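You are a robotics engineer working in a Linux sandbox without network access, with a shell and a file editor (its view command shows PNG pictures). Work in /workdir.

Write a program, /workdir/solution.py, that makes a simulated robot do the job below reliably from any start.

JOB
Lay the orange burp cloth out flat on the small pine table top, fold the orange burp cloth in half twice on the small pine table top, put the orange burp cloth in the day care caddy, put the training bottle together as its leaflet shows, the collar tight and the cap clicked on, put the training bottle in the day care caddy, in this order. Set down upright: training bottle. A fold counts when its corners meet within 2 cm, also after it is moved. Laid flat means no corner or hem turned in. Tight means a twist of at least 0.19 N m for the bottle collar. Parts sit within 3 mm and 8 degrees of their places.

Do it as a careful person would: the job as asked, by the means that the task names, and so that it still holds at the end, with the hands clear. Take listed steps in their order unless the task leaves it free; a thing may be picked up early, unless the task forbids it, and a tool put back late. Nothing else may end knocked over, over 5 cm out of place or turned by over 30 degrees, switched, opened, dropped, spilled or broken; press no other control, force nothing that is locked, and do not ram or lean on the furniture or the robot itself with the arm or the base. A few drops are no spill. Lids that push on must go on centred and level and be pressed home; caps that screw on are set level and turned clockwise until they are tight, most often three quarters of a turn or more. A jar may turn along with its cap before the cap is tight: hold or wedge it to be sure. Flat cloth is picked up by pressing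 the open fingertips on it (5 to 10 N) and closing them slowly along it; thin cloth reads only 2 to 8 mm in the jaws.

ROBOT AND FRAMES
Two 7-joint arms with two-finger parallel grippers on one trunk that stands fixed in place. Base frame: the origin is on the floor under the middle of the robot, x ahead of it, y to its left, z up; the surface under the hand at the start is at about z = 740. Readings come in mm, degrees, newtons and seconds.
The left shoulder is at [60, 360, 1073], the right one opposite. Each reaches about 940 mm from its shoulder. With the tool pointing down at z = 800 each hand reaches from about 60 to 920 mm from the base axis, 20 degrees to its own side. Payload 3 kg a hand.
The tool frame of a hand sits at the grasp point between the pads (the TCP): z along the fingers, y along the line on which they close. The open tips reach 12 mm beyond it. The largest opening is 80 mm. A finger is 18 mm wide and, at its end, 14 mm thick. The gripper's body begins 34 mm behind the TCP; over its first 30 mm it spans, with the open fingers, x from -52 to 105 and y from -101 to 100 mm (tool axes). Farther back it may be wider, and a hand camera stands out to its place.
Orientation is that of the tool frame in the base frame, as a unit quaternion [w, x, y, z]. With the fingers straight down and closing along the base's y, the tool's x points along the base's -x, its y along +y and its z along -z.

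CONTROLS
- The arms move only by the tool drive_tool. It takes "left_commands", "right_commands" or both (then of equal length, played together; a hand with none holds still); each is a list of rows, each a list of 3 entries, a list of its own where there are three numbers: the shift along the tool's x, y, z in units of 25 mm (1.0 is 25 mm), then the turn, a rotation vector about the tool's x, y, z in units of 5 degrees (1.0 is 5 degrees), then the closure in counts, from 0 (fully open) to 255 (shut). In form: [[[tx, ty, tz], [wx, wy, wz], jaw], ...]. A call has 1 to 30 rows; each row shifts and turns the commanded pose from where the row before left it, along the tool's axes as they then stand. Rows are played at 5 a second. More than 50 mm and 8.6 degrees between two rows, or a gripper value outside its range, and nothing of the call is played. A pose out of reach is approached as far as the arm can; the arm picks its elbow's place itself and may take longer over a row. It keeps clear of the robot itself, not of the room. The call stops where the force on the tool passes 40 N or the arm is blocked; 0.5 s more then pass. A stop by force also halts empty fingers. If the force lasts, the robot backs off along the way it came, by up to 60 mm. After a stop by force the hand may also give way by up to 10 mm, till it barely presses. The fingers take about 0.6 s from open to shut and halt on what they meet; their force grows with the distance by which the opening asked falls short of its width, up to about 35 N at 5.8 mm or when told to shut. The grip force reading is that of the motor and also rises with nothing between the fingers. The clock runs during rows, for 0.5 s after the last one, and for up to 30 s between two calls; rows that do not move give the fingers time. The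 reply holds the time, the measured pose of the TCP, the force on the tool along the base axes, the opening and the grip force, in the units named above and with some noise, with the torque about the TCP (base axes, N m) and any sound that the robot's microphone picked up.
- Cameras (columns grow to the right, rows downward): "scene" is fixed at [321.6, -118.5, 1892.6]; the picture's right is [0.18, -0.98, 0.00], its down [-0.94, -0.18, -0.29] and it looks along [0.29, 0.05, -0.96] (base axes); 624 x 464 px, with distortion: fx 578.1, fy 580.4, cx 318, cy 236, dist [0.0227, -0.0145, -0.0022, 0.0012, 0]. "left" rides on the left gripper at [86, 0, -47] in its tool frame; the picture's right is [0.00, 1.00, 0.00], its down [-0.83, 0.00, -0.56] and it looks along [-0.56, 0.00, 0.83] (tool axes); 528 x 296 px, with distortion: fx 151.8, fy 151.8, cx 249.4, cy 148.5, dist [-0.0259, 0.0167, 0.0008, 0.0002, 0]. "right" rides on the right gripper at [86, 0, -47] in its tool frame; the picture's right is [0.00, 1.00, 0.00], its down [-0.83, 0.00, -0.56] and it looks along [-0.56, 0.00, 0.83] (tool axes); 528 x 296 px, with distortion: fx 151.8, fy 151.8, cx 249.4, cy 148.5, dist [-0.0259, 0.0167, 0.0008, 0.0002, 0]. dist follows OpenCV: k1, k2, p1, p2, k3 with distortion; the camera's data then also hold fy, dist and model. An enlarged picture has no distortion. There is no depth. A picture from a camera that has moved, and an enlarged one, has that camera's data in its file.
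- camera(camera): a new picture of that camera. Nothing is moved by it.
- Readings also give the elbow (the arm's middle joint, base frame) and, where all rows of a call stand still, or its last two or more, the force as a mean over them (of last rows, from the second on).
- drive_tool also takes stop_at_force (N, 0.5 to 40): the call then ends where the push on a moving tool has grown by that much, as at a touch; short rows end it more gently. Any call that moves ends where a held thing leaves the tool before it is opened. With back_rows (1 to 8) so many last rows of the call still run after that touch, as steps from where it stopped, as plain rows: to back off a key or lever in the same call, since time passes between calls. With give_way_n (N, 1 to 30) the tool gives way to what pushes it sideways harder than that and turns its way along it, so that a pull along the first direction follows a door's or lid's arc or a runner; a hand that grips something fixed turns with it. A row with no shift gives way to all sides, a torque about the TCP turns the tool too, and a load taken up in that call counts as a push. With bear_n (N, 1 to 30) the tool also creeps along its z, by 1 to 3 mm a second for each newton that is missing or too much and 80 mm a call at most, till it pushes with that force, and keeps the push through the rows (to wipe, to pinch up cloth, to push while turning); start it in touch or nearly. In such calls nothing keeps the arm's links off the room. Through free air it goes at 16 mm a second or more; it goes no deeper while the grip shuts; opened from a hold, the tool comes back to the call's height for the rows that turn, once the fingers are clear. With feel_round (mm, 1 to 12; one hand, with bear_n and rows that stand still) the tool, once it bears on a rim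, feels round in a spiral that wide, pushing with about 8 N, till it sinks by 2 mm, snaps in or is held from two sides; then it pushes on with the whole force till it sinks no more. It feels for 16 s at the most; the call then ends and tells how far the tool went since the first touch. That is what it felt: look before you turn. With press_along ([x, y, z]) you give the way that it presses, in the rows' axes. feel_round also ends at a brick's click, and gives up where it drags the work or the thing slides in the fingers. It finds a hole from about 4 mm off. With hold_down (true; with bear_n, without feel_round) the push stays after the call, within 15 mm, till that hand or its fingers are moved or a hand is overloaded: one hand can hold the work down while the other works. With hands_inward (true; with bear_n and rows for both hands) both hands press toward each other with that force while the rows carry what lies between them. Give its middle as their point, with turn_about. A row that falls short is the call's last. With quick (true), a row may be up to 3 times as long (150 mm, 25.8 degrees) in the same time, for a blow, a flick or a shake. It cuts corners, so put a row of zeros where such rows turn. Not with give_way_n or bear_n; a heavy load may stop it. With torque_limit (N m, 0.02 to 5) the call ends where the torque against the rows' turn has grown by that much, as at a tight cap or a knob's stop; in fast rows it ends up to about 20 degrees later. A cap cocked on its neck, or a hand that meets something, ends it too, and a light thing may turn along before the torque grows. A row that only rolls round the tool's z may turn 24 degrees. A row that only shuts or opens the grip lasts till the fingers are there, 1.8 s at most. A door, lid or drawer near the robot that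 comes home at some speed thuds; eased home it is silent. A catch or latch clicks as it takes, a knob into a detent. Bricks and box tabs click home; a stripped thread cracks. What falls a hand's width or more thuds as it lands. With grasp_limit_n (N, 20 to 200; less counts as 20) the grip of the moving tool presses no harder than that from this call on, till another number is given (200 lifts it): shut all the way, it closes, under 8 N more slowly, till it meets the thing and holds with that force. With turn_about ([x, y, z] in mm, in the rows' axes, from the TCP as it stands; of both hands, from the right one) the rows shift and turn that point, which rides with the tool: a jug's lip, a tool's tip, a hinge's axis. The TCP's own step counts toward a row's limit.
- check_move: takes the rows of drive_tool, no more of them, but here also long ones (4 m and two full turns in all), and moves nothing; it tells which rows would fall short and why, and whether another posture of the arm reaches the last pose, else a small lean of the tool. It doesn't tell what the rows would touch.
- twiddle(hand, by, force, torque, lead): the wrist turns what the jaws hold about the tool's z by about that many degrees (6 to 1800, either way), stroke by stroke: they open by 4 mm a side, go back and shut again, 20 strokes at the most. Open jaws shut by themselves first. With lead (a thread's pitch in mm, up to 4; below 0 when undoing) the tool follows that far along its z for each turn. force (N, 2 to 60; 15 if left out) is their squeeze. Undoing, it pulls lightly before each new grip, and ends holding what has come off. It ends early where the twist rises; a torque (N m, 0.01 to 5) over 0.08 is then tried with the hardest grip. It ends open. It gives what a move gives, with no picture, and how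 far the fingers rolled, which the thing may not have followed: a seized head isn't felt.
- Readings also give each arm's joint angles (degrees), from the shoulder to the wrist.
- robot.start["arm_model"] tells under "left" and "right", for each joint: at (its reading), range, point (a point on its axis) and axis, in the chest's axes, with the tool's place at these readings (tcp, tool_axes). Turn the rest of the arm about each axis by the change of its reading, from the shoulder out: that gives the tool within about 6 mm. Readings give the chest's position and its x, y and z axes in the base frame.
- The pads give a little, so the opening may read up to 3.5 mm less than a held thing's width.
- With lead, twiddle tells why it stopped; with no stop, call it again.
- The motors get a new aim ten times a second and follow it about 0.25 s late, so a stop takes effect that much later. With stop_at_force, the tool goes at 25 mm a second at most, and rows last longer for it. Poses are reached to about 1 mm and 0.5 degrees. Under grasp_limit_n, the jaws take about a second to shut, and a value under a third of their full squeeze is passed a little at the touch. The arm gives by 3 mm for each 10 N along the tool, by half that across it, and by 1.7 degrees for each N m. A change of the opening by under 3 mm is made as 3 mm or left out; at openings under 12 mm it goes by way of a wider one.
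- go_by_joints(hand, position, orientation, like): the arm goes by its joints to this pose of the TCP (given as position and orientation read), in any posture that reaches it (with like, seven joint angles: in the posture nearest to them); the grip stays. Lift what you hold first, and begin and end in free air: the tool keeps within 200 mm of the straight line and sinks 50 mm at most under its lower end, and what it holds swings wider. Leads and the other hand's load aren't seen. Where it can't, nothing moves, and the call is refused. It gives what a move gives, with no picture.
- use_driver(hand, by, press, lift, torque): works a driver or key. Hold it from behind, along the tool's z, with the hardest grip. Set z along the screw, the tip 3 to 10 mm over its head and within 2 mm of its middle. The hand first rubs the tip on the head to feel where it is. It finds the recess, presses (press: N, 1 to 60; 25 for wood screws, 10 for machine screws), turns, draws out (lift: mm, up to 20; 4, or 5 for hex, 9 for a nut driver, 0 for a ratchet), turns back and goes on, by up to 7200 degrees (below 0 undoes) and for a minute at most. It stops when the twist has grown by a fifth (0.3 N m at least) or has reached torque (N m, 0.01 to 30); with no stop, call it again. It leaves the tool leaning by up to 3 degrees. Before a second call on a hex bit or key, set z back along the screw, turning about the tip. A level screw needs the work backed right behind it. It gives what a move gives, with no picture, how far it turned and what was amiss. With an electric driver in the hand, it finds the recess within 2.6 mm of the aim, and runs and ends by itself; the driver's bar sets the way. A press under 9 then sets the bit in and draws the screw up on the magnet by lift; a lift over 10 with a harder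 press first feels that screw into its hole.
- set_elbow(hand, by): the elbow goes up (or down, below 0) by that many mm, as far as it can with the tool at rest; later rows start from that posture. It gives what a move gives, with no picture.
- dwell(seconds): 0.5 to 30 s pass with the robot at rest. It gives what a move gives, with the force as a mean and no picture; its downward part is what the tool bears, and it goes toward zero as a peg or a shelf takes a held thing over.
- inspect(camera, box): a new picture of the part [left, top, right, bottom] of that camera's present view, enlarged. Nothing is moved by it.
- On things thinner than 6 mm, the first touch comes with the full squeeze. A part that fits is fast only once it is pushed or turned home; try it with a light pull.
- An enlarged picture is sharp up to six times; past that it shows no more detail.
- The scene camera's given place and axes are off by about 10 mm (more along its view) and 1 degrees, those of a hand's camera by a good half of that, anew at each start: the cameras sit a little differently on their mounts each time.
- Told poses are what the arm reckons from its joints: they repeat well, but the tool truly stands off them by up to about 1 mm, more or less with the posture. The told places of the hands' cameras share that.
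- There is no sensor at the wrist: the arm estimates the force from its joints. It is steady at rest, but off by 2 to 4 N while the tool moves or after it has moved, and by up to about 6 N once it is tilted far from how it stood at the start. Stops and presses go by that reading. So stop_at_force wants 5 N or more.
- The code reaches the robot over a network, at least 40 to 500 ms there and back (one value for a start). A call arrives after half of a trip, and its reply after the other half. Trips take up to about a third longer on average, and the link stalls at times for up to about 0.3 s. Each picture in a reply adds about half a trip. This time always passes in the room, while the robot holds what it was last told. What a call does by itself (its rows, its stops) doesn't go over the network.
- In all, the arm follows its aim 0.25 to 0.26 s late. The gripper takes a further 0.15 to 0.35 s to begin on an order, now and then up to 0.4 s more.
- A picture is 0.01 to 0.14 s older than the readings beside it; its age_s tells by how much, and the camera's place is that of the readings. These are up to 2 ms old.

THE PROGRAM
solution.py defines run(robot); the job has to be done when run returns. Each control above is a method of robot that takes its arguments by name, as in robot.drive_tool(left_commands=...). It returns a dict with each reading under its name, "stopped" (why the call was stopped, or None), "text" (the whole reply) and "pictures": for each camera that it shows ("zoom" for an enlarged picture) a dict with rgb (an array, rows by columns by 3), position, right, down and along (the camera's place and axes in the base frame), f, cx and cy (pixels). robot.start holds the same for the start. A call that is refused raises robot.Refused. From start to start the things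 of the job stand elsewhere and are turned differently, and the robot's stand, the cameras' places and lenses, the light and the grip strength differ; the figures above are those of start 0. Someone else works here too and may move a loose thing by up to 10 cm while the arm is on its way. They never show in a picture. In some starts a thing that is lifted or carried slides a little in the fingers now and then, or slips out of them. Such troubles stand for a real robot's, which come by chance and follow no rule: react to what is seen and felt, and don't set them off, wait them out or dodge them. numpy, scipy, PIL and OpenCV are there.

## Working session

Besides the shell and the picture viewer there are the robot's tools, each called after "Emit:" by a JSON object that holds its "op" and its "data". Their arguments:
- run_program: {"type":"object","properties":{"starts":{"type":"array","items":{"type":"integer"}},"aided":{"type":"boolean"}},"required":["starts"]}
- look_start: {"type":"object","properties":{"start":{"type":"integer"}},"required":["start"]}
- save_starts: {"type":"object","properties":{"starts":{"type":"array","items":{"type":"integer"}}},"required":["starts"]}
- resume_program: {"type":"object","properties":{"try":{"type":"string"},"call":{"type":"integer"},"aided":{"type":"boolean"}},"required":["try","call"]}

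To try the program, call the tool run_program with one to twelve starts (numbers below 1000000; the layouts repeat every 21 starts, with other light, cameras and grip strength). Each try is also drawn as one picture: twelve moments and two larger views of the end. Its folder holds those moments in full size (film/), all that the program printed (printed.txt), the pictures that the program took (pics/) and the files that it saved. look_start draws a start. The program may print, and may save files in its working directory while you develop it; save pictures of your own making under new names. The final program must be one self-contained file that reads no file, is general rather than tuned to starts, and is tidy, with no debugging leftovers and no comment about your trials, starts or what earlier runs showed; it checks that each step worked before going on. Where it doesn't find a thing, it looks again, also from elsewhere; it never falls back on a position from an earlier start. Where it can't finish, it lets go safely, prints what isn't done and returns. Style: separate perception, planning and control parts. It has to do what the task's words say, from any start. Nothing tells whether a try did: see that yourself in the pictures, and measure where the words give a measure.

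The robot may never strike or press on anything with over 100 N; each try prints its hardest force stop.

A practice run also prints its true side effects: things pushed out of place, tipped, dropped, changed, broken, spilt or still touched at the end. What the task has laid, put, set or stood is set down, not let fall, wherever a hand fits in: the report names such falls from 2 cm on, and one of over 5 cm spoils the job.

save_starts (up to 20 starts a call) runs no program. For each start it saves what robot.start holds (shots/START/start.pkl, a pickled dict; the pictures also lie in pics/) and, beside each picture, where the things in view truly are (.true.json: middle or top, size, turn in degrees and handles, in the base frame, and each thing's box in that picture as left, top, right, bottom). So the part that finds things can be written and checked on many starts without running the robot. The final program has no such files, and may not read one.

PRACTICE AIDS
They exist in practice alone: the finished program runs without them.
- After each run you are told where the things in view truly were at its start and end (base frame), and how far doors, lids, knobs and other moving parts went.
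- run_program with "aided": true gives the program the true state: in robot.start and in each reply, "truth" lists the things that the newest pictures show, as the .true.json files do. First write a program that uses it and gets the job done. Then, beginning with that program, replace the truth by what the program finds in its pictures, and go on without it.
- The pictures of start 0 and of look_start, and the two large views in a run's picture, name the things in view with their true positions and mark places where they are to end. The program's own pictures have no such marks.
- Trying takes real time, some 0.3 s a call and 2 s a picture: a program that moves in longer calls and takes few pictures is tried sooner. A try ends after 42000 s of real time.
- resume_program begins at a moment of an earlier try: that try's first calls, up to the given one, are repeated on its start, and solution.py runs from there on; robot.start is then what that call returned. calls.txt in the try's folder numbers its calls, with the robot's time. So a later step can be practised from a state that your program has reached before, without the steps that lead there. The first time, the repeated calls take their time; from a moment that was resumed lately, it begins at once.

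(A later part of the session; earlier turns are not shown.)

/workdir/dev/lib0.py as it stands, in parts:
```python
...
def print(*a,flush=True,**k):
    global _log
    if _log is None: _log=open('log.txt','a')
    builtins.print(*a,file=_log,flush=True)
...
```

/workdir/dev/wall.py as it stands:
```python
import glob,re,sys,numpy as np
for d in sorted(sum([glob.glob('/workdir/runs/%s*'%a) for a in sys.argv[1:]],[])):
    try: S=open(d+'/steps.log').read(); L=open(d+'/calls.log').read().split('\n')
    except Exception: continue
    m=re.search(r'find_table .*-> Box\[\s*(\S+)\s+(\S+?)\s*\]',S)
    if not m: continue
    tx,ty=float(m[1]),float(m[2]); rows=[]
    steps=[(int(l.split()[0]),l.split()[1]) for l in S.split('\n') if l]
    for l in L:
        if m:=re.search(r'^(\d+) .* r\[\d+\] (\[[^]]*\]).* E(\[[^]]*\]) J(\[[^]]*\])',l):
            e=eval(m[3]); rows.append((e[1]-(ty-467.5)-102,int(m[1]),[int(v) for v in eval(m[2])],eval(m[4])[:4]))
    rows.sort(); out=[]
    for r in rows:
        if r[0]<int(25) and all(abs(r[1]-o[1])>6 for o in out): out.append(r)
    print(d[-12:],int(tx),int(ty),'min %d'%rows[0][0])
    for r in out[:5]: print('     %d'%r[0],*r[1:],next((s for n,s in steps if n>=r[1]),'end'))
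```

Emit:
{"op": "run_program", "data": {"starts": [274,275,276,277,278,279,263,264,265,266,267,269], "aided": true}}

```text
start 274: the program ran to its end; ended at 804 s after 534 calls; force stops 0; side effects: none; picture: runs/156_start274/film.png
truly, at the start (base frame, mm): orange burp cloth middle [664.0, -87.0, 751.0], its own corners [[559.0, -175.0, 741.0], [785.0, -267.0, 745.0], [772.0, 3.0, 741.0], [542.0, 93.0, 742.0]], 60% lying open; small pine table top top [760.0, -82.0, 740.0], turned 90.0 degrees; day caddy top [620.0, -395.0, 744.0], turned -90.0 degrees; training bottle middle [644.0, 123.0, 789.0], turned -90.0 degrees; name band middle [821.0, 211.0, 749.0], turned -139.0 degrees; handle ring middle [440.0, 296.0, 757.0], turned -94.0 degrees; air vent middle [556.0, 187.0, 751.0], turned -126.0 degrees; bottle nipple middle [464.0, 176.0, 758.0], turned -54.0 degrees; bottle collar middle [561.0, 299.0, 752.0], turned -146.0 degrees; travel cap middle [712.0, 297.0, 761.0], turned -85.0 degrees; day care caddy middle [620.0, -395.0, 770.0], turned -90.0 degrees; lemon bar middle [550.0, 483.0, 754.0], turned -89.0 degrees
truly, at the end (base frame, mm): orange burp cloth middle [633.0, -397.0, 747.0], its own corners [[545.0, -335.0, 745.0], [544.0, -338.0, 745.0], [540.0, -338.0, 749.0], [535.0, -333.0, 746.0]], 27% lying open; small pine table top top [760.0, -82.0, 740.0], turned 90.0 degrees; day caddy top [620.0, -395.0, 744.0], turned -90.0 degrees; training bottle middle [497.0, -396.0, 793.0], turned 143.0 degrees; name band middle [496.0, -395.0, 758.0], turned 100.0 degrees; handle ring middle [497.0, -396.0, 839.0], turned 3.0 degrees; air vent middle [497.0, -396.0, 843.0], turned 112.0 degrees; bottle nipple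 middle [497.0, -396.0, 863.0], turned 178.0 degrees; bottle collar middle [497.0, -396.0, 842.0], turned 20.0 degrees; travel cap middle [497.0, -396.0, 869.0], turned -170.0 degrees; day care caddy middle [620.0, -395.0, 770.0], turned -90.0 degrees; lemon bar middle [550.0, 483.0, 754.0], turned -89.0 degrees; fudge brownie middle [550.0, 558.0, 754.0], turned -87.0 degrees; small baking sheet middle [605.0, 520.0, 746.0], turned -90.0 degrees; chocolate chip blondie middle [660.0, 483.0, 754.0], turned -93.0 degrees
The job is done.

start 275: the program ran to its end; ended at 919 s after 574 calls; force stops 0; side effects: none; picture: runs/156_start275/film.png
truly, at the start (base frame, mm): orange burp cloth middle [690.0, 0.0, 751.0], its own corners [[612.0, -114.0, 741.0], [857.0, -139.0, 746.0], [768.0, 117.0, 741.0], [522.0, 138.0, 742.0]], 60% lying open; small pine table top top [810.0, -33.0, 740.0], turned 90.0 degrees; day caddy top [670.0, -345.0, 744.0], turned -90.0 degrees; training bottle middle [731.0, 284.0, 789.0], turned -76.0 degrees; name band middle [779.0, 173.0, 749.0], turned -108.0 degrees; handle ring middle [498.0, 272.0, 757.0], turned -50.0 degrees; air vent middle [686.0, 386.0, 751.0], turned -135.0 degrees; bottle nipple middle [822.0, 291.0, 758.0], turned -51.0 degrees; bottle collar middle [635.0, 175.0, 752.0], turned 114.0 degrees; travel cap middle [545.0, 410.0, 761.0], turned -78.0 degrees; day care caddy middle [670.0, -345.0, 770.0], turned -90.0 degrees; lemon bar middle [600.0, 532.0, 754.0], turned -89.0 degrees; chocolate chip blondie middle [710.0, 532.0, 754.0], turned -93.0 degrees; small baking sheet middle [655.0, 570.0, 746.0], turned -90.0 degrees; fudge brownie middle [600.0, 608.0, 754.0], turned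 -87.0 degrees; raspberry bar middle [710.0, 608.0, 754.0], turned -91.0 degrees
truly, at the end (base frame, mm): orange burp cloth middle [685.0, -346.0, 747.0], its own corners [[596.0, -284.0, 746.0], [596.0, -286.0, 745.0], [591.0, -291.0, 749.0], [588.0, -286.0, 748.0]], 26% lying open; small pine table top top [810.0, -33.0, 740.0], turned 90.0 degrees; day caddy top [670.0, -345.0, 744.0], turned -90.0 degrees; training bottle middle [545.0, -349.0, 793.0], turned -167.0 degrees; name band middle [545.0, -349.0, 758.0], turned 70.0 degrees; handle ring middle [545.0, -349.0, 839.0], turned -176.0 degrees; bottle collar middle [545.0, -349.0, 842.0], turned -29.0 degrees; travel cap middle [545.0, -349.0, 870.0], turned -128.0 degrees; day care caddy middle [670.0, -345.0, 770.0], turned -90.0 degrees; lemon bar middle [600.0, 532.0, 754.0], turned -89.0 degrees
The job is done.

start 276: the program ran to its end; ended at 1132 s after 636 calls; force stops 0; side effects: none; picture: runs/156_start276/film.png
truly, at the start (base frame, mm): orange burp cloth middle [606.0, -146.0, 751.0], its own corners [[528.0, -259.0, 741.0], [770.0, -288.0, 746.0], [686.0, -30.0, 741.0], [441.0, -4.0, 742.0]], 60% lying open; small pine table top top [710.0, -132.0, 740.0], turned 90.0 degrees; day caddy top [570.0, -445.0, 744.0], turned -90.0 degrees; training bottle middle [756.0, 320.0, 789.0], turned 176.0 degrees; name band middle [693.0, 62.0, 749.0], turned -1.0 degrees; handle ring middle [422.0, 106.0, 757.0], turned 21.0 degrees; air vent middle [541.0, 259.0, 751.0], turned 96.0 degrees; bottle nipple middle [579.0, 53.0, 758.0], turned 32.0 degrees; bottle collar middle [608.0, 164.0, 752.0], turned 122.0 degrees; travel cap middle [701.0, 217.0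, 761.0], turned -115.0 degrees; day care caddy middle [570.0, -445.0, 770.0], turned -90.0 degrees; lemon bar middle [500.0, 433.0, 754.0], turned -89.0 degrees; chocolate chip blondie middle [610.0, 433.0, 754.0], turned -93.0 degrees; bottle leaflet middle [930.0, -114.0, 873.0], turned -83.0 degrees
truly, at the end (base frame, mm): orange burp cloth middle [589.0, -442.0, 747.0], its own corners [[497.0, -384.0, 746.0], [499.0, -385.0, 745.0], [494.0, -389.0, 747.0], [490.0, -381.0, 746.0]], 28% lying open; small pine table top top [710.0, -132.0, 740.0], turned 90.0 degrees; day caddy top [570.0, -445.0, 744.0], turned -90.0 degrees; training bottle middle [444.0, -447.0, 793.0], turned 67.0 degrees; name band middle [445.0, -447.0, 758.0], turned -28.0 degrees; handle ring middle [444.0, -447.0, 839.0], turned 178.0 degrees; bottle nipple middle [444.0, -447.0, 863.0], turned -67.0 degrees; bottle collar middle [444.0, -447.0, 842.0], turned -73.0 degrees; travel cap middle [444.0, -447.0, 870.0], turned 179.0 degrees; lemon bar middle [500.0, 433.0, 754.0], turned -89.0 degrees; day care caddy middle [570.0, -445.0, 770.0], turned -90.0 degrees; fudge brownie middle [500.0, 508.0, 754.0], turned -87.0 degrees; small baking sheet middle [555.0, 470.0, 746.0], turned -90.0 degrees; chocolate chip blondie middle [610.0, 433.0, 754.0], turned -93.0 degrees; raspberry bar middle [610.0, 508.0, 754.0], turned -91.0 degrees
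truly, parts that move: brown pizza box inner wall turns from 90 (shut) to 0 (open) degrees: -0 at the start, -0 to -0 on the way, -0 at the end
The job is done.

start 277: the program ran to its end; ended at 838 s after 548 calls; force stops 0; side effects: none; picture: runs/156_start277/film.png
truly, at the start (base frame, mm): orange burp cloth middle [623.0, -40.0, 751.0], its own corners [[555.0, -160.0, 741.0], [800.0, -166.0, 746.0], [693.0, 82.0, 741.0], [446.0, 86.0, 742.0]], 61% lying open; small pine table top top [760.0, -33.0, 740.0], turned 90.0 degrees; day caddy top [620.0, -345.0, 744.0], turned -90.0 degrees; training bottle middle [842.0, 303.0, 789.0], turned -81.0 degrees; name band middle [763.0, 166.0, 749.0], turned 35.0 degrees; handle ring middle [642.0, 328.0, 757.0], turned -68.0 degrees; air vent middle [482.0, 306.0, 751.0], turned 101.0 degrees; bottle nipple middle [440.0, 165.0, 758.0], turned -83.0 degrees; bottle collar middle [658.0, 169.0, 752.0], turned 126.0 degrees; travel cap middle [746.0, 332.0, 761.0], turned -84.0 degrees; lemon bar middle [550.0, 532.0, 754.0], turned -89.0 degrees; chocolate chip blondie middle [660.0, 532.0, 754.0], turned -93.0 degrees; day care caddy middle [620.0, -345.0, 770.0], turned -90.0 degrees; small baking sheet middle [605.0, 570.0, 746.0], turned -90.0 degrees; fudge brownie middle [550.0, 608.0, 754.0], turned -87.0 degrees
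truly, at the end (base frame, mm): orange burp cloth middle [634.0, -344.0, 747.0], its own corners [[543.0, -280.0, 745.0], [542.0, -282.0, 745.0], [544.0, -287.0, 748.0], [539.0, -284.0, 747.0]], 27% lying open; small pine table top top [760.0, -33.0, 740.0], turned 90.0 degrees; day caddy top [620.0, -345.0, 744.0], turned -90.0 degrees; training bottle middle [495.0, -348.0, 793.0], turned -151.0 degrees; name band middle [495.0, -348.0, 758.0], turned -25.0 degrees; handle ring middle [495.0, -348.0, 839.0], turned -179.0 degrees; bottle nipple middle [495.0, -348.0, 863.0], turned -159.0 degrees; bottle collar middle [495.0, -348.0, 842.0], turned 35.0 degrees; travel cap middle [495.0, -348.0, 869.0], turned -117.0 degrees; day care caddy middle [620.0, -345.0, 770.0], turned -90.0 degrees; lemon bar middle [550.0, 532.0, 754.0], turned -89.0 degrees; fudge brownie middle [550.0, 608.0, 754.0], turned -87.0 degrees; small baking sheet middle [605.0, 570.0, 746.0], turned -90.0 degrees
The job is done.

start 278: the program ran to its end; ended at 500 s after 287 calls; force stops 0; side effects: none; picture: runs/156_start278/film.png
truly, at the start (base frame, mm): orange burp cloth middle [485.0, -97.0, 751.0], its own corners [[389.0, -194.0, 741.0], [624.0, -265.0, 746.0], [583.0, 4.0, 741.0], [345.0, 69.0, 742.0]], 61% lying open; small pine table top top [610.0, -82.0, 740.0], turned 90.0 degrees; day caddy top [470.0, -395.0, 744.0], turned -90.0 degrees; training bottle middle [489.0, 293.0, 789.0], turned 127.0 degrees; name band middle [617.0, 69.0, 749.0], turned -101.0 degrees; handle ring middle [346.0, 198.0, 757.0], turned -93.0 degrees; air vent middle [348.0, 321.0, 751.0], turned 83.0 degrees; bottle nipple middle [476.0, 174.0, 758.0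], turned 34.0 degrees; bottle collar middle [698.0, 290.0, 752.0], turned -43.0 degrees; travel cap middle [695.0, 205.0, 761.0], turned -86.0 degrees; chocolate chip blondie middle [510.0, 483.0, 754.0], turned -93.0 degrees; bottle leaflet middle [849.0, 17.0, 873.0], turned -88.0 degrees; lemon bar middle [400.0, 483.0, 754.0], turned -89.0 degrees; day care caddy middle [470.0, -395.0, 770.0], turned -90.0 degrees; small baking sheet middle [455.0, 520.0, 746.0], turned -90.0 degrees; raspberry bar middle [510.0, 558.0, 754.0], turned -91.0 degrees
truly, at the end (base frame, mm): orange burp cloth middle [484.0, -337.0, 760.0], its own corners [[588.0, -238.0, 741.0], [586.0, -234.0, 741.0], [372.0, -327.0, 746.0], [358.0, -334.0, 746.0]], 30% lying open; small pine table top top [610.0, -82.0, 740.0], turned 90.0 degrees; day caddy top [470.0, -395.0, 744.0], turned -90.0 degrees; training bottle middle [489.0, 293.0, 789.0], turned 127.0 degrees; name band middle [594.0, 180.0, 749.0], turned -12.0 degrees; handle ring middle [346.0, 198.0, 757.0], turned -93.0 degrees; air vent middle [348.0, 321.0, 751.0], turned 83.0 degrees; bottle nipple middle [476.0, 174.0, 758.0], turned 34.0 degrees; bottle collar middle [698.0, 290.0, 752.0], turned -43.0 degrees; travel cap middle [695.0, 205.0, 761.0], turned -86.0 degrees; lemon bar middle [400.0, 483.0, 754.0], turned -89.0 degrees; day care caddy middle [470.0, -395.0, 770.0], turned -90.0 degrees; chocolate chip blondie middle [510.0, 483.0, 754.0], turned -93.0 degrees; small baking sheet middle [455.0, 520.0, 746.0], turned -90.0 degrees; fudge brownie middle [400.0, 558.0, 754.0], turned -87.0 degrees; raspberry bar middle [510.0, 558.0, 754.0], turned -91.0 degrees
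Stopped: the cloth does not lie in the caddy.
Not done: put the cloth in the caddy; put the bottle together; put the bottle in the caddy.

start 279: the program ran to its end; ended at 975 s after 541 calls; force stops 1, the hardest at 40 N; side effects: none; picture: runs/156_start279/film.png
truly, at the start (base frame, mm): orange burp cloth middle [548.0, -111.0, 751.0], its own corners [[453.0, -210.0, 741.0], [689.0, -277.0, 746.0], [645.0, -9.0, 741.0], [406.0, 54.0, 742.0]], 60% lying open; small pine table top top [710.0, -83.0, 740.0], turned 90.0 degrees; day caddy top [570.0, -395.0, 744.0], turned -90.0 degrees; training bottle middle [638.0, 298.0, 789.0], turned 152.0 degrees; name band middle [759.0, 210.0, 749.0], turned 62.0 degrees; handle ring middle [455.0, 172.0, 757.0], turned 56.0 degrees; air vent middle [477.0, 317.0, 751.0], turned 66.0 degrees; bottle nipple middle [637.0, 177.0, 758.0], turned 46.0 degrees; bottle collar middle [742.0, 377.0, 752.0], turned 99.0 degrees; travel cap middle [741.0, 83.0, 761.0], turned -97.0 degrees; day care caddy middle [570.0, -395.0, 770.0], turned -90.0 degrees; lemon bar middle [500.0, 483.0, 754.0], turned -89.0 degrees; chocolate chip blondie middle [610.0, 483.0, 754.0], turned -93.0 degrees; small baking sheet middle [555.0, 520.0, 746.0], turned -90.0 degrees; fudge brownie middle [500.0, 558.0, 754.0], turned -87.0 degrees; raspberry bar middle [610.0, 558.0, 754.0], turned -91.0 degrees
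truly, at the end (base frame, mm): orange burp cloth middle [579.0, -398.0, 747.0], its own corners [[491.0, -338.0, 745.0], [489.0, -341.0, 745.0], [489.0, -335.0, 748.0], [483.0, -334.0, 748.0]], 27% lying open; small pine table top top [710.0, -83.0, 740.0], turned 90.0 degrees; day caddy top [570.0, -395.0, 744.0], turned -90.0 degrees; training bottle middle [446.0, -398.0, 793.0], turned 56.0 degrees; name band middle [446.0, -399.0, 758.0], turned -66.0 degrees; handle ring middle [446.0, -398.0, 839.0], turned 0.0 degrees; bottle nipple middle [446.0, -398.0, 863.0], turned -48.0 degrees; bottle collar middle [446.0, -398.0, 842.0], turned -25.0 degrees; travel cap middle [446.0, -398.0, 869.0], turned -148.0 degrees; day care caddy middle [570.0, -395.0, 770.0], turned -90.0 degrees; lemon bar middle [500.0, 483.0, 754.0], turned -89.0 degrees; fudge brownie middle [500.0, 558.0, 754.0], turned -87.0 degrees; small baking sheet middle [555.0, 520.0, 746.0], turned -90.0 degrees; chocolate chip blondie middle [610.0, 483.0, 754.0], turned -93.0 degrees; raspberry bar middle [610.0, 558.0, 754.0], turned -91.0 degrees
truly, parts that move: brown pizza box inner wall turns from 90 (shut) to 0 (open) degrees: -0 at the start, -0 to -0 on the way, -0 at the end; brown pizza box wall top turns from 90 (shut) to 0 (open) degrees: -0 at the start, -0 to -0 on the way, -0 at the end; brown pizza box right front ear turns from 90 (shut) to 0 (open) degrees: -0 at the start, -0 to -0 on the way, -0 at the end
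The job is done.

start 263: the program ran to its end; ended at 777 s after 516 calls; force stops 0; side effects: none; picture: runs/156_start263/film.png
truly, at the start (base frame, mm): orange burp cloth middle [462.0, -102.0, 751.0], its own corners [[378.0, -211.0, 741.0], [620.0, -252.0, 746.0], [548.0, 9.0, 741.0], [304.0, 48.0, 742.0]], 61% lying open; small pine table top top [610.0, -83.0, 740.0], turned 90.0 degrees; day caddy top [470.0, -395.0, 744.0], turned -90.0 degrees; training bottle middle [324.0, 375.0, 789.0], turned -84.0 degrees; name band middle [615.0, 84.0, 749.0], turned -51.0 degrees; handle ring middle [320.0, 224.0, 757.0], turned 69.0 degrees; air vent middle [414.0, 267.0, 751.0], turned 94.0 degrees; bottle nipple middle [486.0, 169.0, 758.0], turned -80.0 degrees; bottle collar middle [491.0, 271.0, 752.0], turned 68.0 degrees; travel cap middle [630.0, 255.0, 761.0], turned -152.0 degrees; bottle leaflet middle [813.0, -129.0, 873.0], turned -88.0 degrees; day care caddy middle [470.0, -395.0, 770.0], turned -90.0 degrees; chocolate chip blondie middle [510.0, 483.0, 754.0], turned -93.0 degrees
truly, at the end (base frame, mm): orange burp cloth middle [486.0, -396.0, 747.0], its own corners [[401.0, -329.0, 745.0], [401.0, -330.0, 745.0], [392.0, -337.0, 746.0], [391.0, -329.0, 746.0]], 27% lying open; small pine table top top [610.0, -83.0, 740.0], turned 90.0 degrees; day caddy top [470.0, -395.0, 744.0], turned -90.0 degrees; training bottle middle [347.0, -396.0, 793.0], turned -162.0 degrees; name band middle [348.0, -396.0, 758.0], turned -175.0 degrees; handle ring middle [347.0, -396.0, 839.0], turned 3.0 degrees; bottle nipple middle [347.0, -397.0, 863.0], turned -141.0 degrees; bottle collar middle [347.0, -396.0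, 842.0], turned -34.0 degrees; travel cap middle [347.0, -396.0, 869.0], turned 160.0 degrees; lemon bar middle [400.0, 483.0, 754.0], turned -89.0 degrees; day care caddy middle [470.0, -395.0, 770.0], turned -90.0 degrees; chocolate chip blondie middle [510.0, 483.0, 754.0], turned -93.0 degrees; small baking sheet middle [455.0, 520.0, 746.0], turned -90.0 degrees; fudge brownie middle [400.0, 558.0, 754.0], turned -87.0 degrees; raspberry bar middle [510.0, 558.0, 754.0], turned -91.0 degrees; bottle leaflet middle [813.0, -129.0, 873.0], turned -88.0 degrees
The job is done.

start 264: the program ran to its end; ended at 940 s after 560 calls; force stops 0; side effects: none; picture: runs/156_start264/film.png
truly, at the start (base frame, mm): orange burp cloth middle [585.0, -121.0, 751.0], its own corners [[493.0, -222.0, 741.0], [731.0, -282.0, 746.0], [679.0, -16.0, 741.0], [439.0, 41.0, 742.0]], 61% lying open; small pine table top top [710.0, -132.0, 740.0], turned 90.0 degrees; day caddy top [570.0, -445.0, 744.0], turned -90.0 degrees; training bottle middle [559.0, 125.0, 789.0], turned -122.0 degrees; name band middle [785.0, 65.0, 749.0], turned -173.0 degrees; handle ring middle [436.0, 135.0, 757.0], turned 164.0 degrees; air vent middle [631.0, 283.0, 751.0], turned -68.0 degrees; bottle nipple middle [504.0, 237.0, 758.0], turned 50.0 degrees; bottle collar middle [869.0, 213.0, 752.0], turned -157.0 degrees; travel cap middle [679.0, 85.0, 761.0], turned 44.0 degrees; day care caddy middle [570.0, -445.0, 770.0], turned -90.0 degrees; chocolate chip blondie middle [610.0, 433.0, 754.0], turned -93.0 degrees; lemon bar middle [500.0, 433.0, 754.0], turned -89.0 degrees
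truly, at the end (base frame, mm): orange burp cloth middle [588.0, -444.0, 747.0], its own corners [[499.0, -380.0, 746.0], [500.0, -381.0, 745.0], [493.0, -390.0, 748.0], [493.0, -380.0, 748.0]], 27% lying open; small pine table top top [710.0, -132.0, 740.0], turned 90.0 degrees; day caddy top [570.0, -445.0, 744.0], turned -90.0 degrees; training bottle middle [446.0, -446.0, 793.0], turned 138.0 degrees; name band middle [446.0, -447.0, 758.0], turned 44.0 degrees; handle ring middle [446.0, -446.0, 839.0], turned -1.0 degrees; bottle collar middle [446.0, -446.0, 842.0], turned 45.0 degrees; travel cap middle [446.0, -446.0, 870.0], turned -1.0 degrees; lemon bar middle [500.0, 433.0, 754.0], turned -89.0 degrees; day care caddy middle [570.0, -445.0, 770.0], turned -90.0 degrees; fudge brownie middle [500.0, 508.0, 754.0], turned -87.0 degrees; small baking sheet middle [555.0, 470.0, 746.0], turned -90.0 degrees; chocolate chip blondie middle [610.0, 433.0, 754.0], turned -93.0 degrees; raspberry bar middle [610.0, 508.0, 754.0], turned -91.0 degrees
truly, parts that move: brown pizza box inner wall turns from 90 (shut) to 0 (open) degrees: -0 at the start, -0 to -0 on the way, -0 at the end
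The job is done.

start 265: the program ran to its end; ended at 1175 s after 754 calls; force stops 1, the hardest at 45 N; side effects: none; picture: runs/156_start265/film.png
truly, at the start (base frame, mm): orange burp cloth middle [556.0, -43.0, 751.0], its own corners [[452.0, -134.0, 744.0], [684.0, -219.0, 746.0], [660.0, 51.0, 741.0], [428.0, 133.0, 742.0]], 60% lying open; small pine table top top [710.0, -32.0, 740.0], turned 90.0 degrees; day caddy top [570.0, -345.0, 744.0], turned -90.0 degrees; training bottle middle [569.0, 264.0, 789.0], turned -131.0 degrees; name band middle [652.0, 155.0, 749.0], turned -127.0 degrees; handle ring middle [458.0, 305.0, 757.0], turned -78.0 degrees; air vent middle [766.0, 267.0, 751.0], turned -74.0 degrees; bottle nipple middle [493.0, 175.0, 758.0], turned -95.0 degrees; bottle collar middle [600.0, 369.0, 752.0], turned 12.0 degrees; travel cap middle [763.0, 345.0, 761.0], turned -23.0 degrees; lemon bar middle [500.0, 533.0, 754.0], turned -89.0 degrees; chocolate chip blondie middle [610.0, 533.0, 754.0], turned -93.0 degrees; day care caddy middle [570.0, -345.0, 770.0], turned -90.0 degrees; small baking sheet middle [555.0, 570.0, 746.0], turned -90.0 degrees; fudge brownie middle [500.0, 608.0, 754.0], turned -87.0 degrees; raspberry bar middle [610.0, 608.0, 754.0], turned -91.0 degrees
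truly, at the end (base frame, mm): orange burp cloth middle [585.0, -341.0, 747.0], its own corners [[493.0, -283.0, 745.0], [492.0, -287.0, 745.0], [489.0, -290.0, 747.0], [487.0, -281.0, 746.0]], 27% lying open; small pine table top top [710.0, -32.0, 740.0], turned 90.0 degrees; day caddy top [570.0, -345.0, 744.0], turned -90.0 degrees; training bottle middle [447.0, -348.0, 793.0], turned 114.0 degrees; name band middle [446.0, -348.0, 758.0], turned 16.0 degrees; handle ring middle [446.0, -348.0, 839.0], turned -179.0 degrees; bottle nipple middle [446.0, -348.0, 863.0], turned 156.0 degrees; bottle collar middle [447.0, -348.0, 842.0], turned 104.0 degrees; travel cap middle [447.0, -348.0, 870.0], turned -90.0 degrees; day care caddy middle [570.0, -345.0, 770.0], turned -90.0 degrees; lemon bar middle [500.0, 533.0, 754.0], turned -89.0 degrees; fudge brownie middle [500.0, 608.0, 754.0], turned -87.0 degrees; chocolate chip blondie middle [610.0, 533.0, 754.0], turned -93.0 degrees; small baking sheet middle [555.0, 570.0, 746.0], turned -90.0 degrees
The job is done.

start 266: the program ran to its end; ended at 1025 s after 555 calls; force stops 0; side effects: none; picture: runs/156_start266/film.png
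truly, at the start (base frame, mm): orange burp cloth middle [629.0, -56.0, 751.0], its own corners [[536.0, -158.0, 741.0], [773.0, -219.0, 746.0], [724.0, 48.0, 741.0], [485.0, 107.0, 742.0]], 61% lying open; small pine table top top [710.0, -82.0, 740.0], turned 90.0 degrees; day caddy top [570.0, -395.0, 744.0], turned -90.0 degrees; training bottle middle [846.0, 275.0, 789.0], turned 49.0 degrees; name band middle [564.0, 142.0, 749.0], turned 95.0 degrees; handle ring middle [457.0, 260.0, 757.0], turned -81.0 degrees; air vent middle [542.0, 219.0, 751.0], turned -109.0 degrees; bottle nipple middle [411.0, 132.0, 758.0], turned -76.0 degrees; bottle collar middle [728.0, 118.0, 752.0], turned 86.0 degrees; travel cap middle [735.0, 286.0, 761.0], turned 0.0 degrees; day care caddy middle [570.0, -395.0, 770.0], turned -90.0 degrees; bottle leaflet middle [881.0, -146.0, 873.0], turned -92.0 degrees
truly, at the end (base frame, mm): orange burp cloth middle [584.0, -390.0, 747.0], its own corners [[496.0, -327.0, 746.0], [496.0, -328.0, 745.0], [490.0, -338.0, 747.0], [487.0, -330.0, 746.0]], 27% lying open; small pine table top top [710.0, -82.0, 740.0], turned 90.0 degrees; day caddy top [570.0, -395.0, 744.0], turned -90.0 degrees; training bottle middle [446.0, -396.0, 793.0], turned -47.0 degrees; name band middle [446.0, -397.0, 758.0], turned -5.0 degrees; handle ring middle [445.0, -396.0, 839.0], turned -179.0 degrees; bottle collar middle [446.0, -396.0, 842.0], turned -32.0 degrees; travel cap middle [446.0, -396.0, 870.0], turned -54.0 degrees; day care caddy middle [570.0, -395.0, 770.0], turned -90.0 degrees; lemon bar middle [500.0, 483.0, 754.0], turned -89.0 degrees; fudge brownie middle [500.0, 558.0, 754.0], turned -87.0 degrees; small baking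 sheet middle [555.0, 520.0, 746.0], turned -90.0 degrees; chocolate chip blondie middle [610.0, 483.0, 754.0], turned -93.0 degrees; raspberry bar middle [610.0, 558.0, 754.0], turned -91.0 degrees; bottle leaflet middle [894.0, -146.0, 873.0], turned -92.0 degrees
The job is done.

start 267: the program ran to its end; ended at 904 s after 531 calls; force stops 0; side effects: none; picture: runs/156_start267/film.png
truly, at the start (base frame, mm): orange burp cloth middle [606.0, -102.0, 751.0], its own corners [[505.0, -196.0, 741.0], [737.0, -275.0, 746.0], [709.0, -6.0, 741.0], [475.0, 71.0, 742.0]], 59% lying open; small pine table top top [760.0, -82.0, 740.0], turned 90.0 degrees; day caddy top [620.0, -395.0, 744.0], turned -90.0 degrees; training bottle middle [621.0, 231.0, 789.0], turned 8.0 degrees; name band middle [774.0, 111.0, 749.0], turned 20.0 degrees; handle ring middle [487.0, 285.0, 757.0], turned -90.0 degrees; air vent middle [473.0, 146.0, 751.0], turned 128.0 degrees; bottle nipple middle [608.0, 148.0, 758.0], turned 151.0 degrees; bottle collar middle [636.0, 323.0, 752.0], turned -114.0 degrees; travel cap middle [807.0, 231.0, 761.0], turned -62.0 degrees; day care caddy middle [620.0, -395.0, 770.0], turned -90.0 degrees; bottle leaflet middle [960.0, -11.0, 873.0], turned -90.0 degrees
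truly, at the end (base frame, mm): orange burp cloth middle [636.0, -393.0, 747.0], its own corners [[547.0, -332.0, 745.0], [545.0, -335.0, 745.0], [542.0, -339.0, 747.0], [538.0, -331.0, 745.0]], 27% lying open; small pine table top top [760.0, -82.0, 740.0], turned 90.0 degrees; day caddy top [620.0, -395.0, 744.0], turned -90.0 degrees; training bottle middle [497.0, -397.0, 793.0], turned -92.0 degrees; name band middle [496.0, -397.0, 758.0], turned 177.0 degrees; handle ring middle [497.0, -397.0, 839.0], turned 178.0 degrees; air vent middle [497.0, -396.0, 843.0], turned 31.0 degrees; bottle nipple middle [498.0, -397.0, 863.0], turned 54.0 degrees; bottle collar middle [497.0, -397.0, 842.0], turned -14.0 degrees; travel cap middle [497.0, -397.0, 869.0], turned -145.0 degrees; day care caddy middle [620.0, -395.0, 770.0], turned -90.0 degrees; lemon bar middle [550.0, 483.0, 754.0], turned -89.0 degrees; fudge brownie middle [550.0, 558.0, 754.0], turned -87.0 degrees; small baking sheet middle [605.0, 520.0, 746.0], turned -90.0 degrees; chocolate chip blondie middle [660.0, 483.0, 754.0], turned -93.0 degrees
The job is done.

start 269: the program ran to its end; ended at 802 s after 517 calls; force stops 0; side effects: none; picture: runs/156_start269/film.png
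truly, at the start (base frame, mm): orange burp cloth middle [599.0, -58.0, 751.0], its own corners [[517.0, -168.0, 741.0], [760.0, -204.0, 746.0], [682.0, 55.0, 741.0], [438.0, 88.0, 742.0]], 60% lying open; small pine table top top [710.0, -32.0, 740.0], turned 90.0 degrees; day caddy top [570.0, -345.0, 744.0], turned -90.0 degrees; training bottle middle [622.0, 214.0, 789.0], turned 67.0 degrees; name band middle [742.0, 233.0, 749.0], turned -68.0 degrees; handle ring middle [391.0, 377.0, 757.0], turned 31.0 degrees; air vent middle [411.0, 252.0, 751.0], turned -122.0 degrees; bottle nipple middle [876.0, 249.0, 758.0], turned -173.0 degrees; bottle collar middle [511.0, 201.0, 752.0], turned 62.0 degrees; travel cap middle [571.0, 375.0, 761.0], turned 60.0 degrees; day care caddy middle [570.0, -345.0, 770.0], turned -90.0 degrees; lemon bar middle [500.0, 533.0, 754.0], turned -89.0 degrees; bottle leaflet middle [899.0, -71.0, 873.0], turned -85.0 degrees; chocolate chip blondie middle [610.0, 533.0, 754.0], turned -93.0 degrees
truly, at the end (base frame, mm): orange burp cloth middle [585.0, -345.0, 747.0], its own corners [[495.0, -286.0, 746.0], [496.0, -289.0, 745.0], [490.0, -290.0, 747.0], [487.0, -283.0, 746.0]], 27% lying open; small pine table top top [710.0, -32.0, 740.0], turned 90.0 degrees; day caddy top [570.0, -345.0, 744.0], turned -90.0 degrees; training bottle middle [445.0, -345.0, 793.0], turned -5.0 degrees; name band middle [445.0, -345.0, 758.0], turned -123.0 degrees; handle ring middle [445.0, -345.0, 839.0], turned -178.0 degrees; bottle collar middle [445.0, -345.0, 842.0], turned -31.0 degrees; travel cap middle [445.0, -345.0, 870.0], turned 40.0 degrees; day care caddy middle [570.0, -345.0, 770.0], turned -90.0 degrees; lemon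 bar middle [500.0, 533.0, 754.0], turned -89.0 degrees; fudge brownie middle [500.0, 608.0, 754.0], turned -87.0 degrees; chocolate chip blondie middle [610.0, 533.0, 754.0], turned -93.0 degrees; small baking sheet middle [555.0, 570.0, 746.0], turned -90.0 degrees
The job is done.
```

```bash
cd /workdir; python dev/fs.py 156; tail -qn2 runs/156*/printed.txt; python dev/wall.py 156
```

```text
156 263 | oh 16.7 len 383/375 in[15,15] w2.4g29 w2.4g28 =>  12,  8  13, -2 G15 | oh 17.9 in[3,5,15,16] w2.8g29 w2.8g29 =>  -9, -8 -10,  0 G12 =>  -9, -8 -10,  0 G12
156 264 | oh 17.0 len 380/374 in[12,12] w2.1g34 w2.1g35 =>  10,  8  10, -2 G14 | oh 17.2 in[4,5,14,14] w2.8g35 w2.8g34 =>  -6,-10  -6,  0 G11 =>  -6,-10  -6,  0 G11
156 265 | oh 16.5 len 386/372 in[13,13] w2.2g40 w2.2g39 =>   6,  3   8, -5 G9 | oh 19.5 in[11,12,18,19] w2.9g40 w2.9g40 =>  -4, -5  -6,  4 G9 =>  -4, -5  -6,  4 G9
156 266 | oh 15.9 len 382/371 in[13,13] w2.2g44 w2.2g43 =>   8, 10  10,  2 G13 | oh 18.0 in[6,6,14,16] w3.0g43 w3.0g43 =>  -6,-10  -9, -2 G12 =>  -6,-10  -9, -2 G12
156 267 | oh 17.1 len 389/370 in[11,13] w2.4g33 w2.2g33 =>   7,  5  10, -3 G11 | oh 17.5 in[7,10,14,18] w2.9g33 w2.9g32 =>  -4, -6  -8,  2 G9 =>  -4, -6  -8,  2 G9
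156 269 | oh 16.0 len 385/373 in[13,14] w2.3g45 w2.3g45 =>   8,  3  10, -5 G11 | oh 18.8 in[4,6,13,14] w2.7g45 w2.7g45 =>  -6, -2  -8,  4 G10 =>  -6, -2  -8,  4 G10
156 274 | oh 17.6 len 386/370 in[11,15] w2.3g28 w2.8g29 =>   5,  2  11, -4 G12 | oh 20.4 in[4,6,10,16] w3.0g28 w3.0g29 =>  -4, -2 -10,  4 G10 =>  -4, -2 -10,  4 G10
156 275 | oh 17.1 len 386/371 in[14,18] w2.3g28 w2.3g28 =>   5,  4  11,  0 G12 | oh 17.1 in[4,7,11,16] w3.1g29 w3.1g29 =>  -5, -6  -8, -1 G9 =>  -5, -6  -8, -1 G9
156 276 | oh 16.5 len 385/370 in[13,16] w2.3g38 w2.3g38 =>   7,  6  10, -4 G11 | oh 19.8 in[7,8,15,17] w3.0g38 w3.0g37 =>  -4, -4  -8,  4 G9 =>  -4, -4  -8,  4 G9
156 277 | oh 17.9 len 381/372 in[13,15] w2.2g42 w2.2g43 =>   2,  6   6,  0 G7 | oh 19.2 in[6,9,10,14] w3.1g43 w3.0g43 =>   2, -6  -4, -3 G7 =>   2, -6  -4, -3 G7
156 278 | oh 16.5 len 383/374 in[11,11] w2.2g32 w2.2g32 =>  13,  4  15,  0 G17 | oh 17.6 in[0,4,15,17] w3.4g31 w2.5g32
156 279 | oh 16.7 len 371/372 in[12,14] w2.2g25 w2.2g26 =>   0, -8   4, -8 G10 | oh 18.8 in[8,12,10,15] w4.2g26 w3.2g26 =>  -1,  4  -7,  6 G9 =>  -1,  4  -7,  6 G9
The job is done.
The job is done.
The job is done.
The job is done.
The job is done.
The job is done.
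The job is done.
The job is done.
The job is done.
The job is done.
Stopped: the cloth does not lie in the caddy.
Not done: put the cloth in the caddy; put the bottle together; put the bottle in the caddy.
The job is done.
156_start263 610 -82 min 42
156_start264 709 -133 min 111
156_start265 710 -32 min 24
     24 751 [444, -347, 972] [8, -20, -6, 156] leave
156_start266 709 -81 min 73
156_start267 759 -83 min 79
156_start269 710 -34 min 25
156_start274 758 -82 min 78
156_start275 808 -30 min 27
156_start276 710 -132 min 104
156_start277 759 -30 min 14
     14 544 [496, -346, 972] [22, -11, -20, 147] leave
156_start278 609 -82 min 48
156_start279 709 -83 min 70
```

```bash
cd /workdir; for s in 265 279 266; do echo == $s; grep "stopped" runs/156_start$s/calls.log | grep -v -E "stop_at_force|torque" | sed 's/\["[a-z]* joints[^]]*\]",//' | cut -c1-330; grep -E " ! " runs/156_start$s/steps.log | cut -c1-150; done; python - <<'EOF'
import re
for l in open('/workdir/runs/156_start266/calls.log'):
    for m in re.finditer(r'([lr])\[\d+\] (\[[^]]*\]) F(\[[^]]*\])',l):
        p=eval(m[2])
        if p[0]>640 and p[2]<1060 and -470<p[1]<200: print(l.split()[0],m[1],[round(v) for v in p],m[3],end='; ')
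EOF
```

```text
== 265
409 638.4 drive_tool  l[1] [459.2, 303.5, 753.0] F[0.5, -1.0, 2.5] Tz-0.04 w77.8 g0.0 E[250, 304, 1332]  'stopped in row 1 (left hand): the force on the tool passed its limit at 45 N (the readings are from after the stop); the commanded']
== 279
# roll 140.00 5.00 -> stopped in row 3 (left hand): the force on the tool passed its limit at 40 N (the readings are from after the stop); the commanded pose is now the measured one
== 266
32 l [690, 151, 950] [0.1, 1.2, 1.3]; 73 l [703, 28, 950] [1.1, 2.8, -1.3]; 74 l [704, 28, 850] [1.4, 0.7, -0.2]; 76 l [704, 26, 790] [0.0, 0.8, 0.1]; 77 l [703, 28, 765] [1.4, 1.8, -0.1]; 78 l [703, 27, 754] [0.6, 1.3, 1.1]; 79 l [703, 27, 753] [-0.4, 1.7, 4.8]; 80 l [660, 102, 753] [2.6, -0.9, 4.4]; 81 l [659, 103, 761] [0.6, 1.1, -3.1]; 82 l [660, 101, 850] [1.3, -0.2, -1.0]; 83 l [660, 101, 950] [1.6, 0.8, -2.3]; 90 r [643, -82, 1044] [-1.6, 0.3, -1.7]; 94 r [644, -81, 951] [-0.2, 0.2, -0.5]; 114 l [684, 76, 950] [0.4, 0.6, 0.2]; 115 l [684, 75, 850] [0.8, 1.0, 0.3]; 118 l [685, 75, 789] [0.7, 1.5, 0.6]; 119 l [683, 76, 764] [0.7, 0.1, 1.1]; 120 l [684, 76, 754] [1.0, 1.2, 0.2]; 122 l [684, 76, 753] [0.2, 1.4, 5.2]; 123 l [660, 100, 754] [1.8, -0.4, 3.9]; 124 l [658, 102, 760] [0.8, -0.4, -1.8]; 125 l [660, 100, 850] [0.4, 0.5, -0.1]; 126 l [659, 100, 950] [0.8, 1.3, -1.4]; 137 l [664, 90, 950] [0.4, 1.6, 0.0]; 138 l [663, 90, 851] [0.1, 0.8, -0.7]; 141 l [663, 89, 789] [1.3, -1.0, -0.2]; 142 l [663, 90, 765] [-0.1, 0.8, -0.7]; 143 l [662, 90, 754] [0.7, 1.5, 1.0]; 145 l [663, 90, 753] [0.0, 2.6, 5.5]; 146 l [660, 101, 753] [1.3, -0.4, 3.7]; 147 l [659, 102, 761] [-0.6, 0.5, -1.3]; 148 l [660, 101, 850] [1.9, -0.1, -3.1]; 149 l [660, 101, 949] [1.3, 1.3, 0.1]; 160 l [659, 100, 950] [0.3, 1.5, 1.3]; 161 l [659, 101, 850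] [2.2, 0.9, 0.7]; 164 l [660, 102, 790] [1.0, 0.7, 1.2]; 165 l [660, 101, 764] [0.5, 0.9, 1.8]; 166 l [660, 101, 753] [-0.5, 0.2, 2.3]; 168 l [660, 101, 753] [-1.3, 1.4, 6.1]; 169 l [659, 101, 753] [1.4, 0.9, 2.9]; 170 l [659, 102, 762] [1.4, -0.1, -2.0]; 171 l [660, 102, 850] [0.5, -1.3, -0.3]; 172 l [660, 102, 950] [0.3, 0.2, -0.8]; 260 r [684, -121, 763] [-2.4, -1.6, 1.3]; 261 r [684, -121, 762] [-0.6, -1.0, -0.9]; 262 r [732, -121, 763] [-2.8, -1.1, 0.2]; 263 r [732, -121, 772] [0.7, -2.2, -1.7]; 264 r [733, -122, 862] [-0.7, -1.5, -2.1]; 265 r [732, -121, 945] [-0.8, -0.2, -2.2]; 266 r [732, -121, 945] [0.0, -2.4, -1.7]; 324 r [705, -380, 1009] [0.3, -1.1, -1.0]; 325 r [705, -380, 1009] [-1.3, -0.6, -1.4]; 346 l [712, 197, 848] [0.8, 1.9, 0.2]; 347 l [713, 196, 887] [-0.5, 0.9, -1.7]; 439 l [730, 119, 948] [0.4, 0.2, -1.6]; 440 l [730, 118, 862] [-0.4, 0.3, 0.2]; 442 l [728, 117, 780] [-0.7, -0.7, -0.2]; 443 l [728, 118, 762] [1.7, 1.0, 1.7]; 444 l [728, 118, 762] [1.1, -0.8, 1.1]; 445 l [729, 118, 776] [0.7, -0.5, -0.6]; 446 l [655, 73, 776] [3.1, -0.1, -0.5]; 447 l [654, 74, 924] [1.9, -1.5, 0.0]; 
```

```bash
cd /workdir; awk '$1>=385 && $1<=560' runs/156_start265/steps.log | grep -v -E "find_handles|plan_low|hover_over|look_from" | cut -c1-170 | head -48; awk '$1>=405 && $1<=411' runs/156_start265/calls.log | cut -c1-120
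```

```text
402 lower_onto_bottle handle ring [534.6   0.7 877.5 -82.1   0.    0. ] -> False
411 leave left handle ring -> None
411 set_down handle ring [459.1 304.7] 0.00 184.82 -> None
411 put_aside handle ring [459.1 304.7] 184.82 -> None
411 put_on_seat handle ring -> False
415 find_upright ((name band 744.00)) [514.6 -19.3] [555.6  21.7] -> ([532.4   9.4] 0.38) (err [ 0.4 -0.6] tz 745.00 tilt 0)
415 restore_under handle ring -> None
418 find_upright ((handle ring 740.00)) [440.3 284.2] [481.3 325.2] -> ([460.3 302.9] 0.74) (err [ 1.3 -1.1] tz 740.00 tilt 0)
422 take left handle ring (0) -> [460.3 302.9 753.5 -82.9   0.   -0. ]
428 find_upright ((name band 744.00)) [512.4 -10.6] [553.4  30.4] -> ([532.4   9.2] 0.41) (err [ 0.4 -0.8] tz 745.00 tilt 0)
428 find_upright ((handle ring 864.80)) [508.7 -14.5] [557.7  34.5] 2.00 -> ([532.7   9.8] 0.67) (err [ 0.7 -0.2] tz 864.00 tilt 0)
428 offset_in_hand handle ring -> 0.25
428 bring_over_bottle handle ring -81.58 -> [532.4   9.2 877.5 -81.6   0.    0. ]
467 lower_onto_bottle handle ring [532.4   9.2 877.5 -81.6   0.    0. ] -> False
476 leave left handle ring -> None
476 set_down handle ring [460.3 302.9] 0.00 190.94 -> None
476 put_aside handle ring [460.3 302.9] 190.94 -> None
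476 put_on_seat handle ring -> False
480 find_upright ((name band 744.00)) [512.4 -10.8] [553.4  30.2] -> ([530.6  13.7] 0.38) (err [ 0.6 -0.3] tz 745.00 tilt 0)
480 restore_under handle ring -> None
483 find_upright ((handle ring 740.00)) [440.6 283.4] [481.6 324.4] -> ([460.6 303.9] 0.74) (err [ 0.6 -0.1] tz 740.00 tilt 0)
487 take left handle ring (0) -> [460.6 303.9 753.5 -73.    0.   -0. ]
493 find_upright ((name band 744.00)) [510.6  -6.3] [551.6  34.7] -> ([530.4  13.9] 0.40) (err [ 0.4 -0.1] tz 745.00 tilt 0)
493 find_upright ((handle ring 864.20)) [507.   -9.8] [556.   39.2] 2.00 -> ([530.8  15.7] 0.70) (err [ 0.8 -0.3] tz 863.00 tilt 0)
493 offset_in_hand handle ring -> 1.52
493 bring_over_bottle handle ring -81.35 -> [530.4  13.9 877.5 -81.3   0.    0. ]
533 lower_onto_bottle handle ring [530.4  13.9 877.5 -81.3   0.    0. ] -> False
542 leave left handle ring -> None
542 set_down handle ring [460.6 303.9] 0.00 185.04 -> None
542 put_aside handle ring [460.6 303.9] 185.04 -> None
542 put_on_seat handle ring -> False
546 find_upright ((name band 744.00)) [510.4  -6.1] [551.4  35. ] -> ([532.6   7.9] 0.40) (err [ 0.6 -0.1] tz 745.00 tilt 0)
546 restore_under handle ring -> None
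549 find_upright ((handle ring 740.00)) [440.5 284.2] [481.5 325.2] -> ([460.8 305.7] 0.75) (err [ 0.8 -0.3] tz 740.00 tilt 0)
553 take left handle ring (0) -> [460.8 305.7 753.5 -82.9   0.   -0. ]
559 find_upright ((name band 744.00)) [512.6 -12.1] [553.6  28.9] -> ([532.4   7.7] 0.40) (err [ 0.4 -0.3] tz 745.00 tilt 0)
559 find_upright ((handle ring 864.30)) [508.2 -16.8] [557.2  32.2] 2.00 -> ([532.2   6.7] 0.65) (err [ 0.2 -0.3] tz 863.00 tilt 0)
559 offset_in_hand handle ring -> 0.50
559 bring_over_bottle handle ring -81.68 -> [532.4   7.7 877.5 -81.7   0.    0. ]
405 624.4 drive_tool  l[23] [458.6, 304.4, 876.0] F[0.1, -2.0, 0.5] Tz-0.06 w58.6 g18.5 E[131, 354, 1391] ["left joints 
406 625.3 drive_tool  l[1] [459.9, 304.7, 877.1] F[-0.7, -2.0, 0.4] Tz-0.07 w58.6 g18.3 E[131, 354, 1391] ["left joints 
407 632.0 drive_tool {'stop_at_force': 6.0} l[30] [460.0, 304.7, 802.2] F[0.1, 0.0, 0.9] Tz0.02 w58.6 g18.7 E[202, 313, 
408 637.2 drive_tool {'stop_at_force': 6.0} l[20] [460.3, 304.2, 753.0] F[-0.4, -1.3, 5.0] Tz0.11 w57.8 g19.6 E[249, 305
409 638.4 drive_tool  l[1] [459.2, 303.5, 753.0] F[0.5, -1.0, 2.5] Tz-0.04 w77.8 g0.0 E[250, 304, 1332] ["left joints al
410 639.5 drive_tool  l[2] [459.5, 303.4, 762.5] F[1.1, -0.9, 0.5] Tz-0.21 w78.0 g0.0 E[241, 305, 1340] ["left joints al
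411 640.9 drive_tool  l[4] [458.5, 303.8, 858.3] F[-0.2, -0.7, -0.4] Tz-0.22 w78.0 g0.0 E[147, 344, 1386] ["left joints 
```

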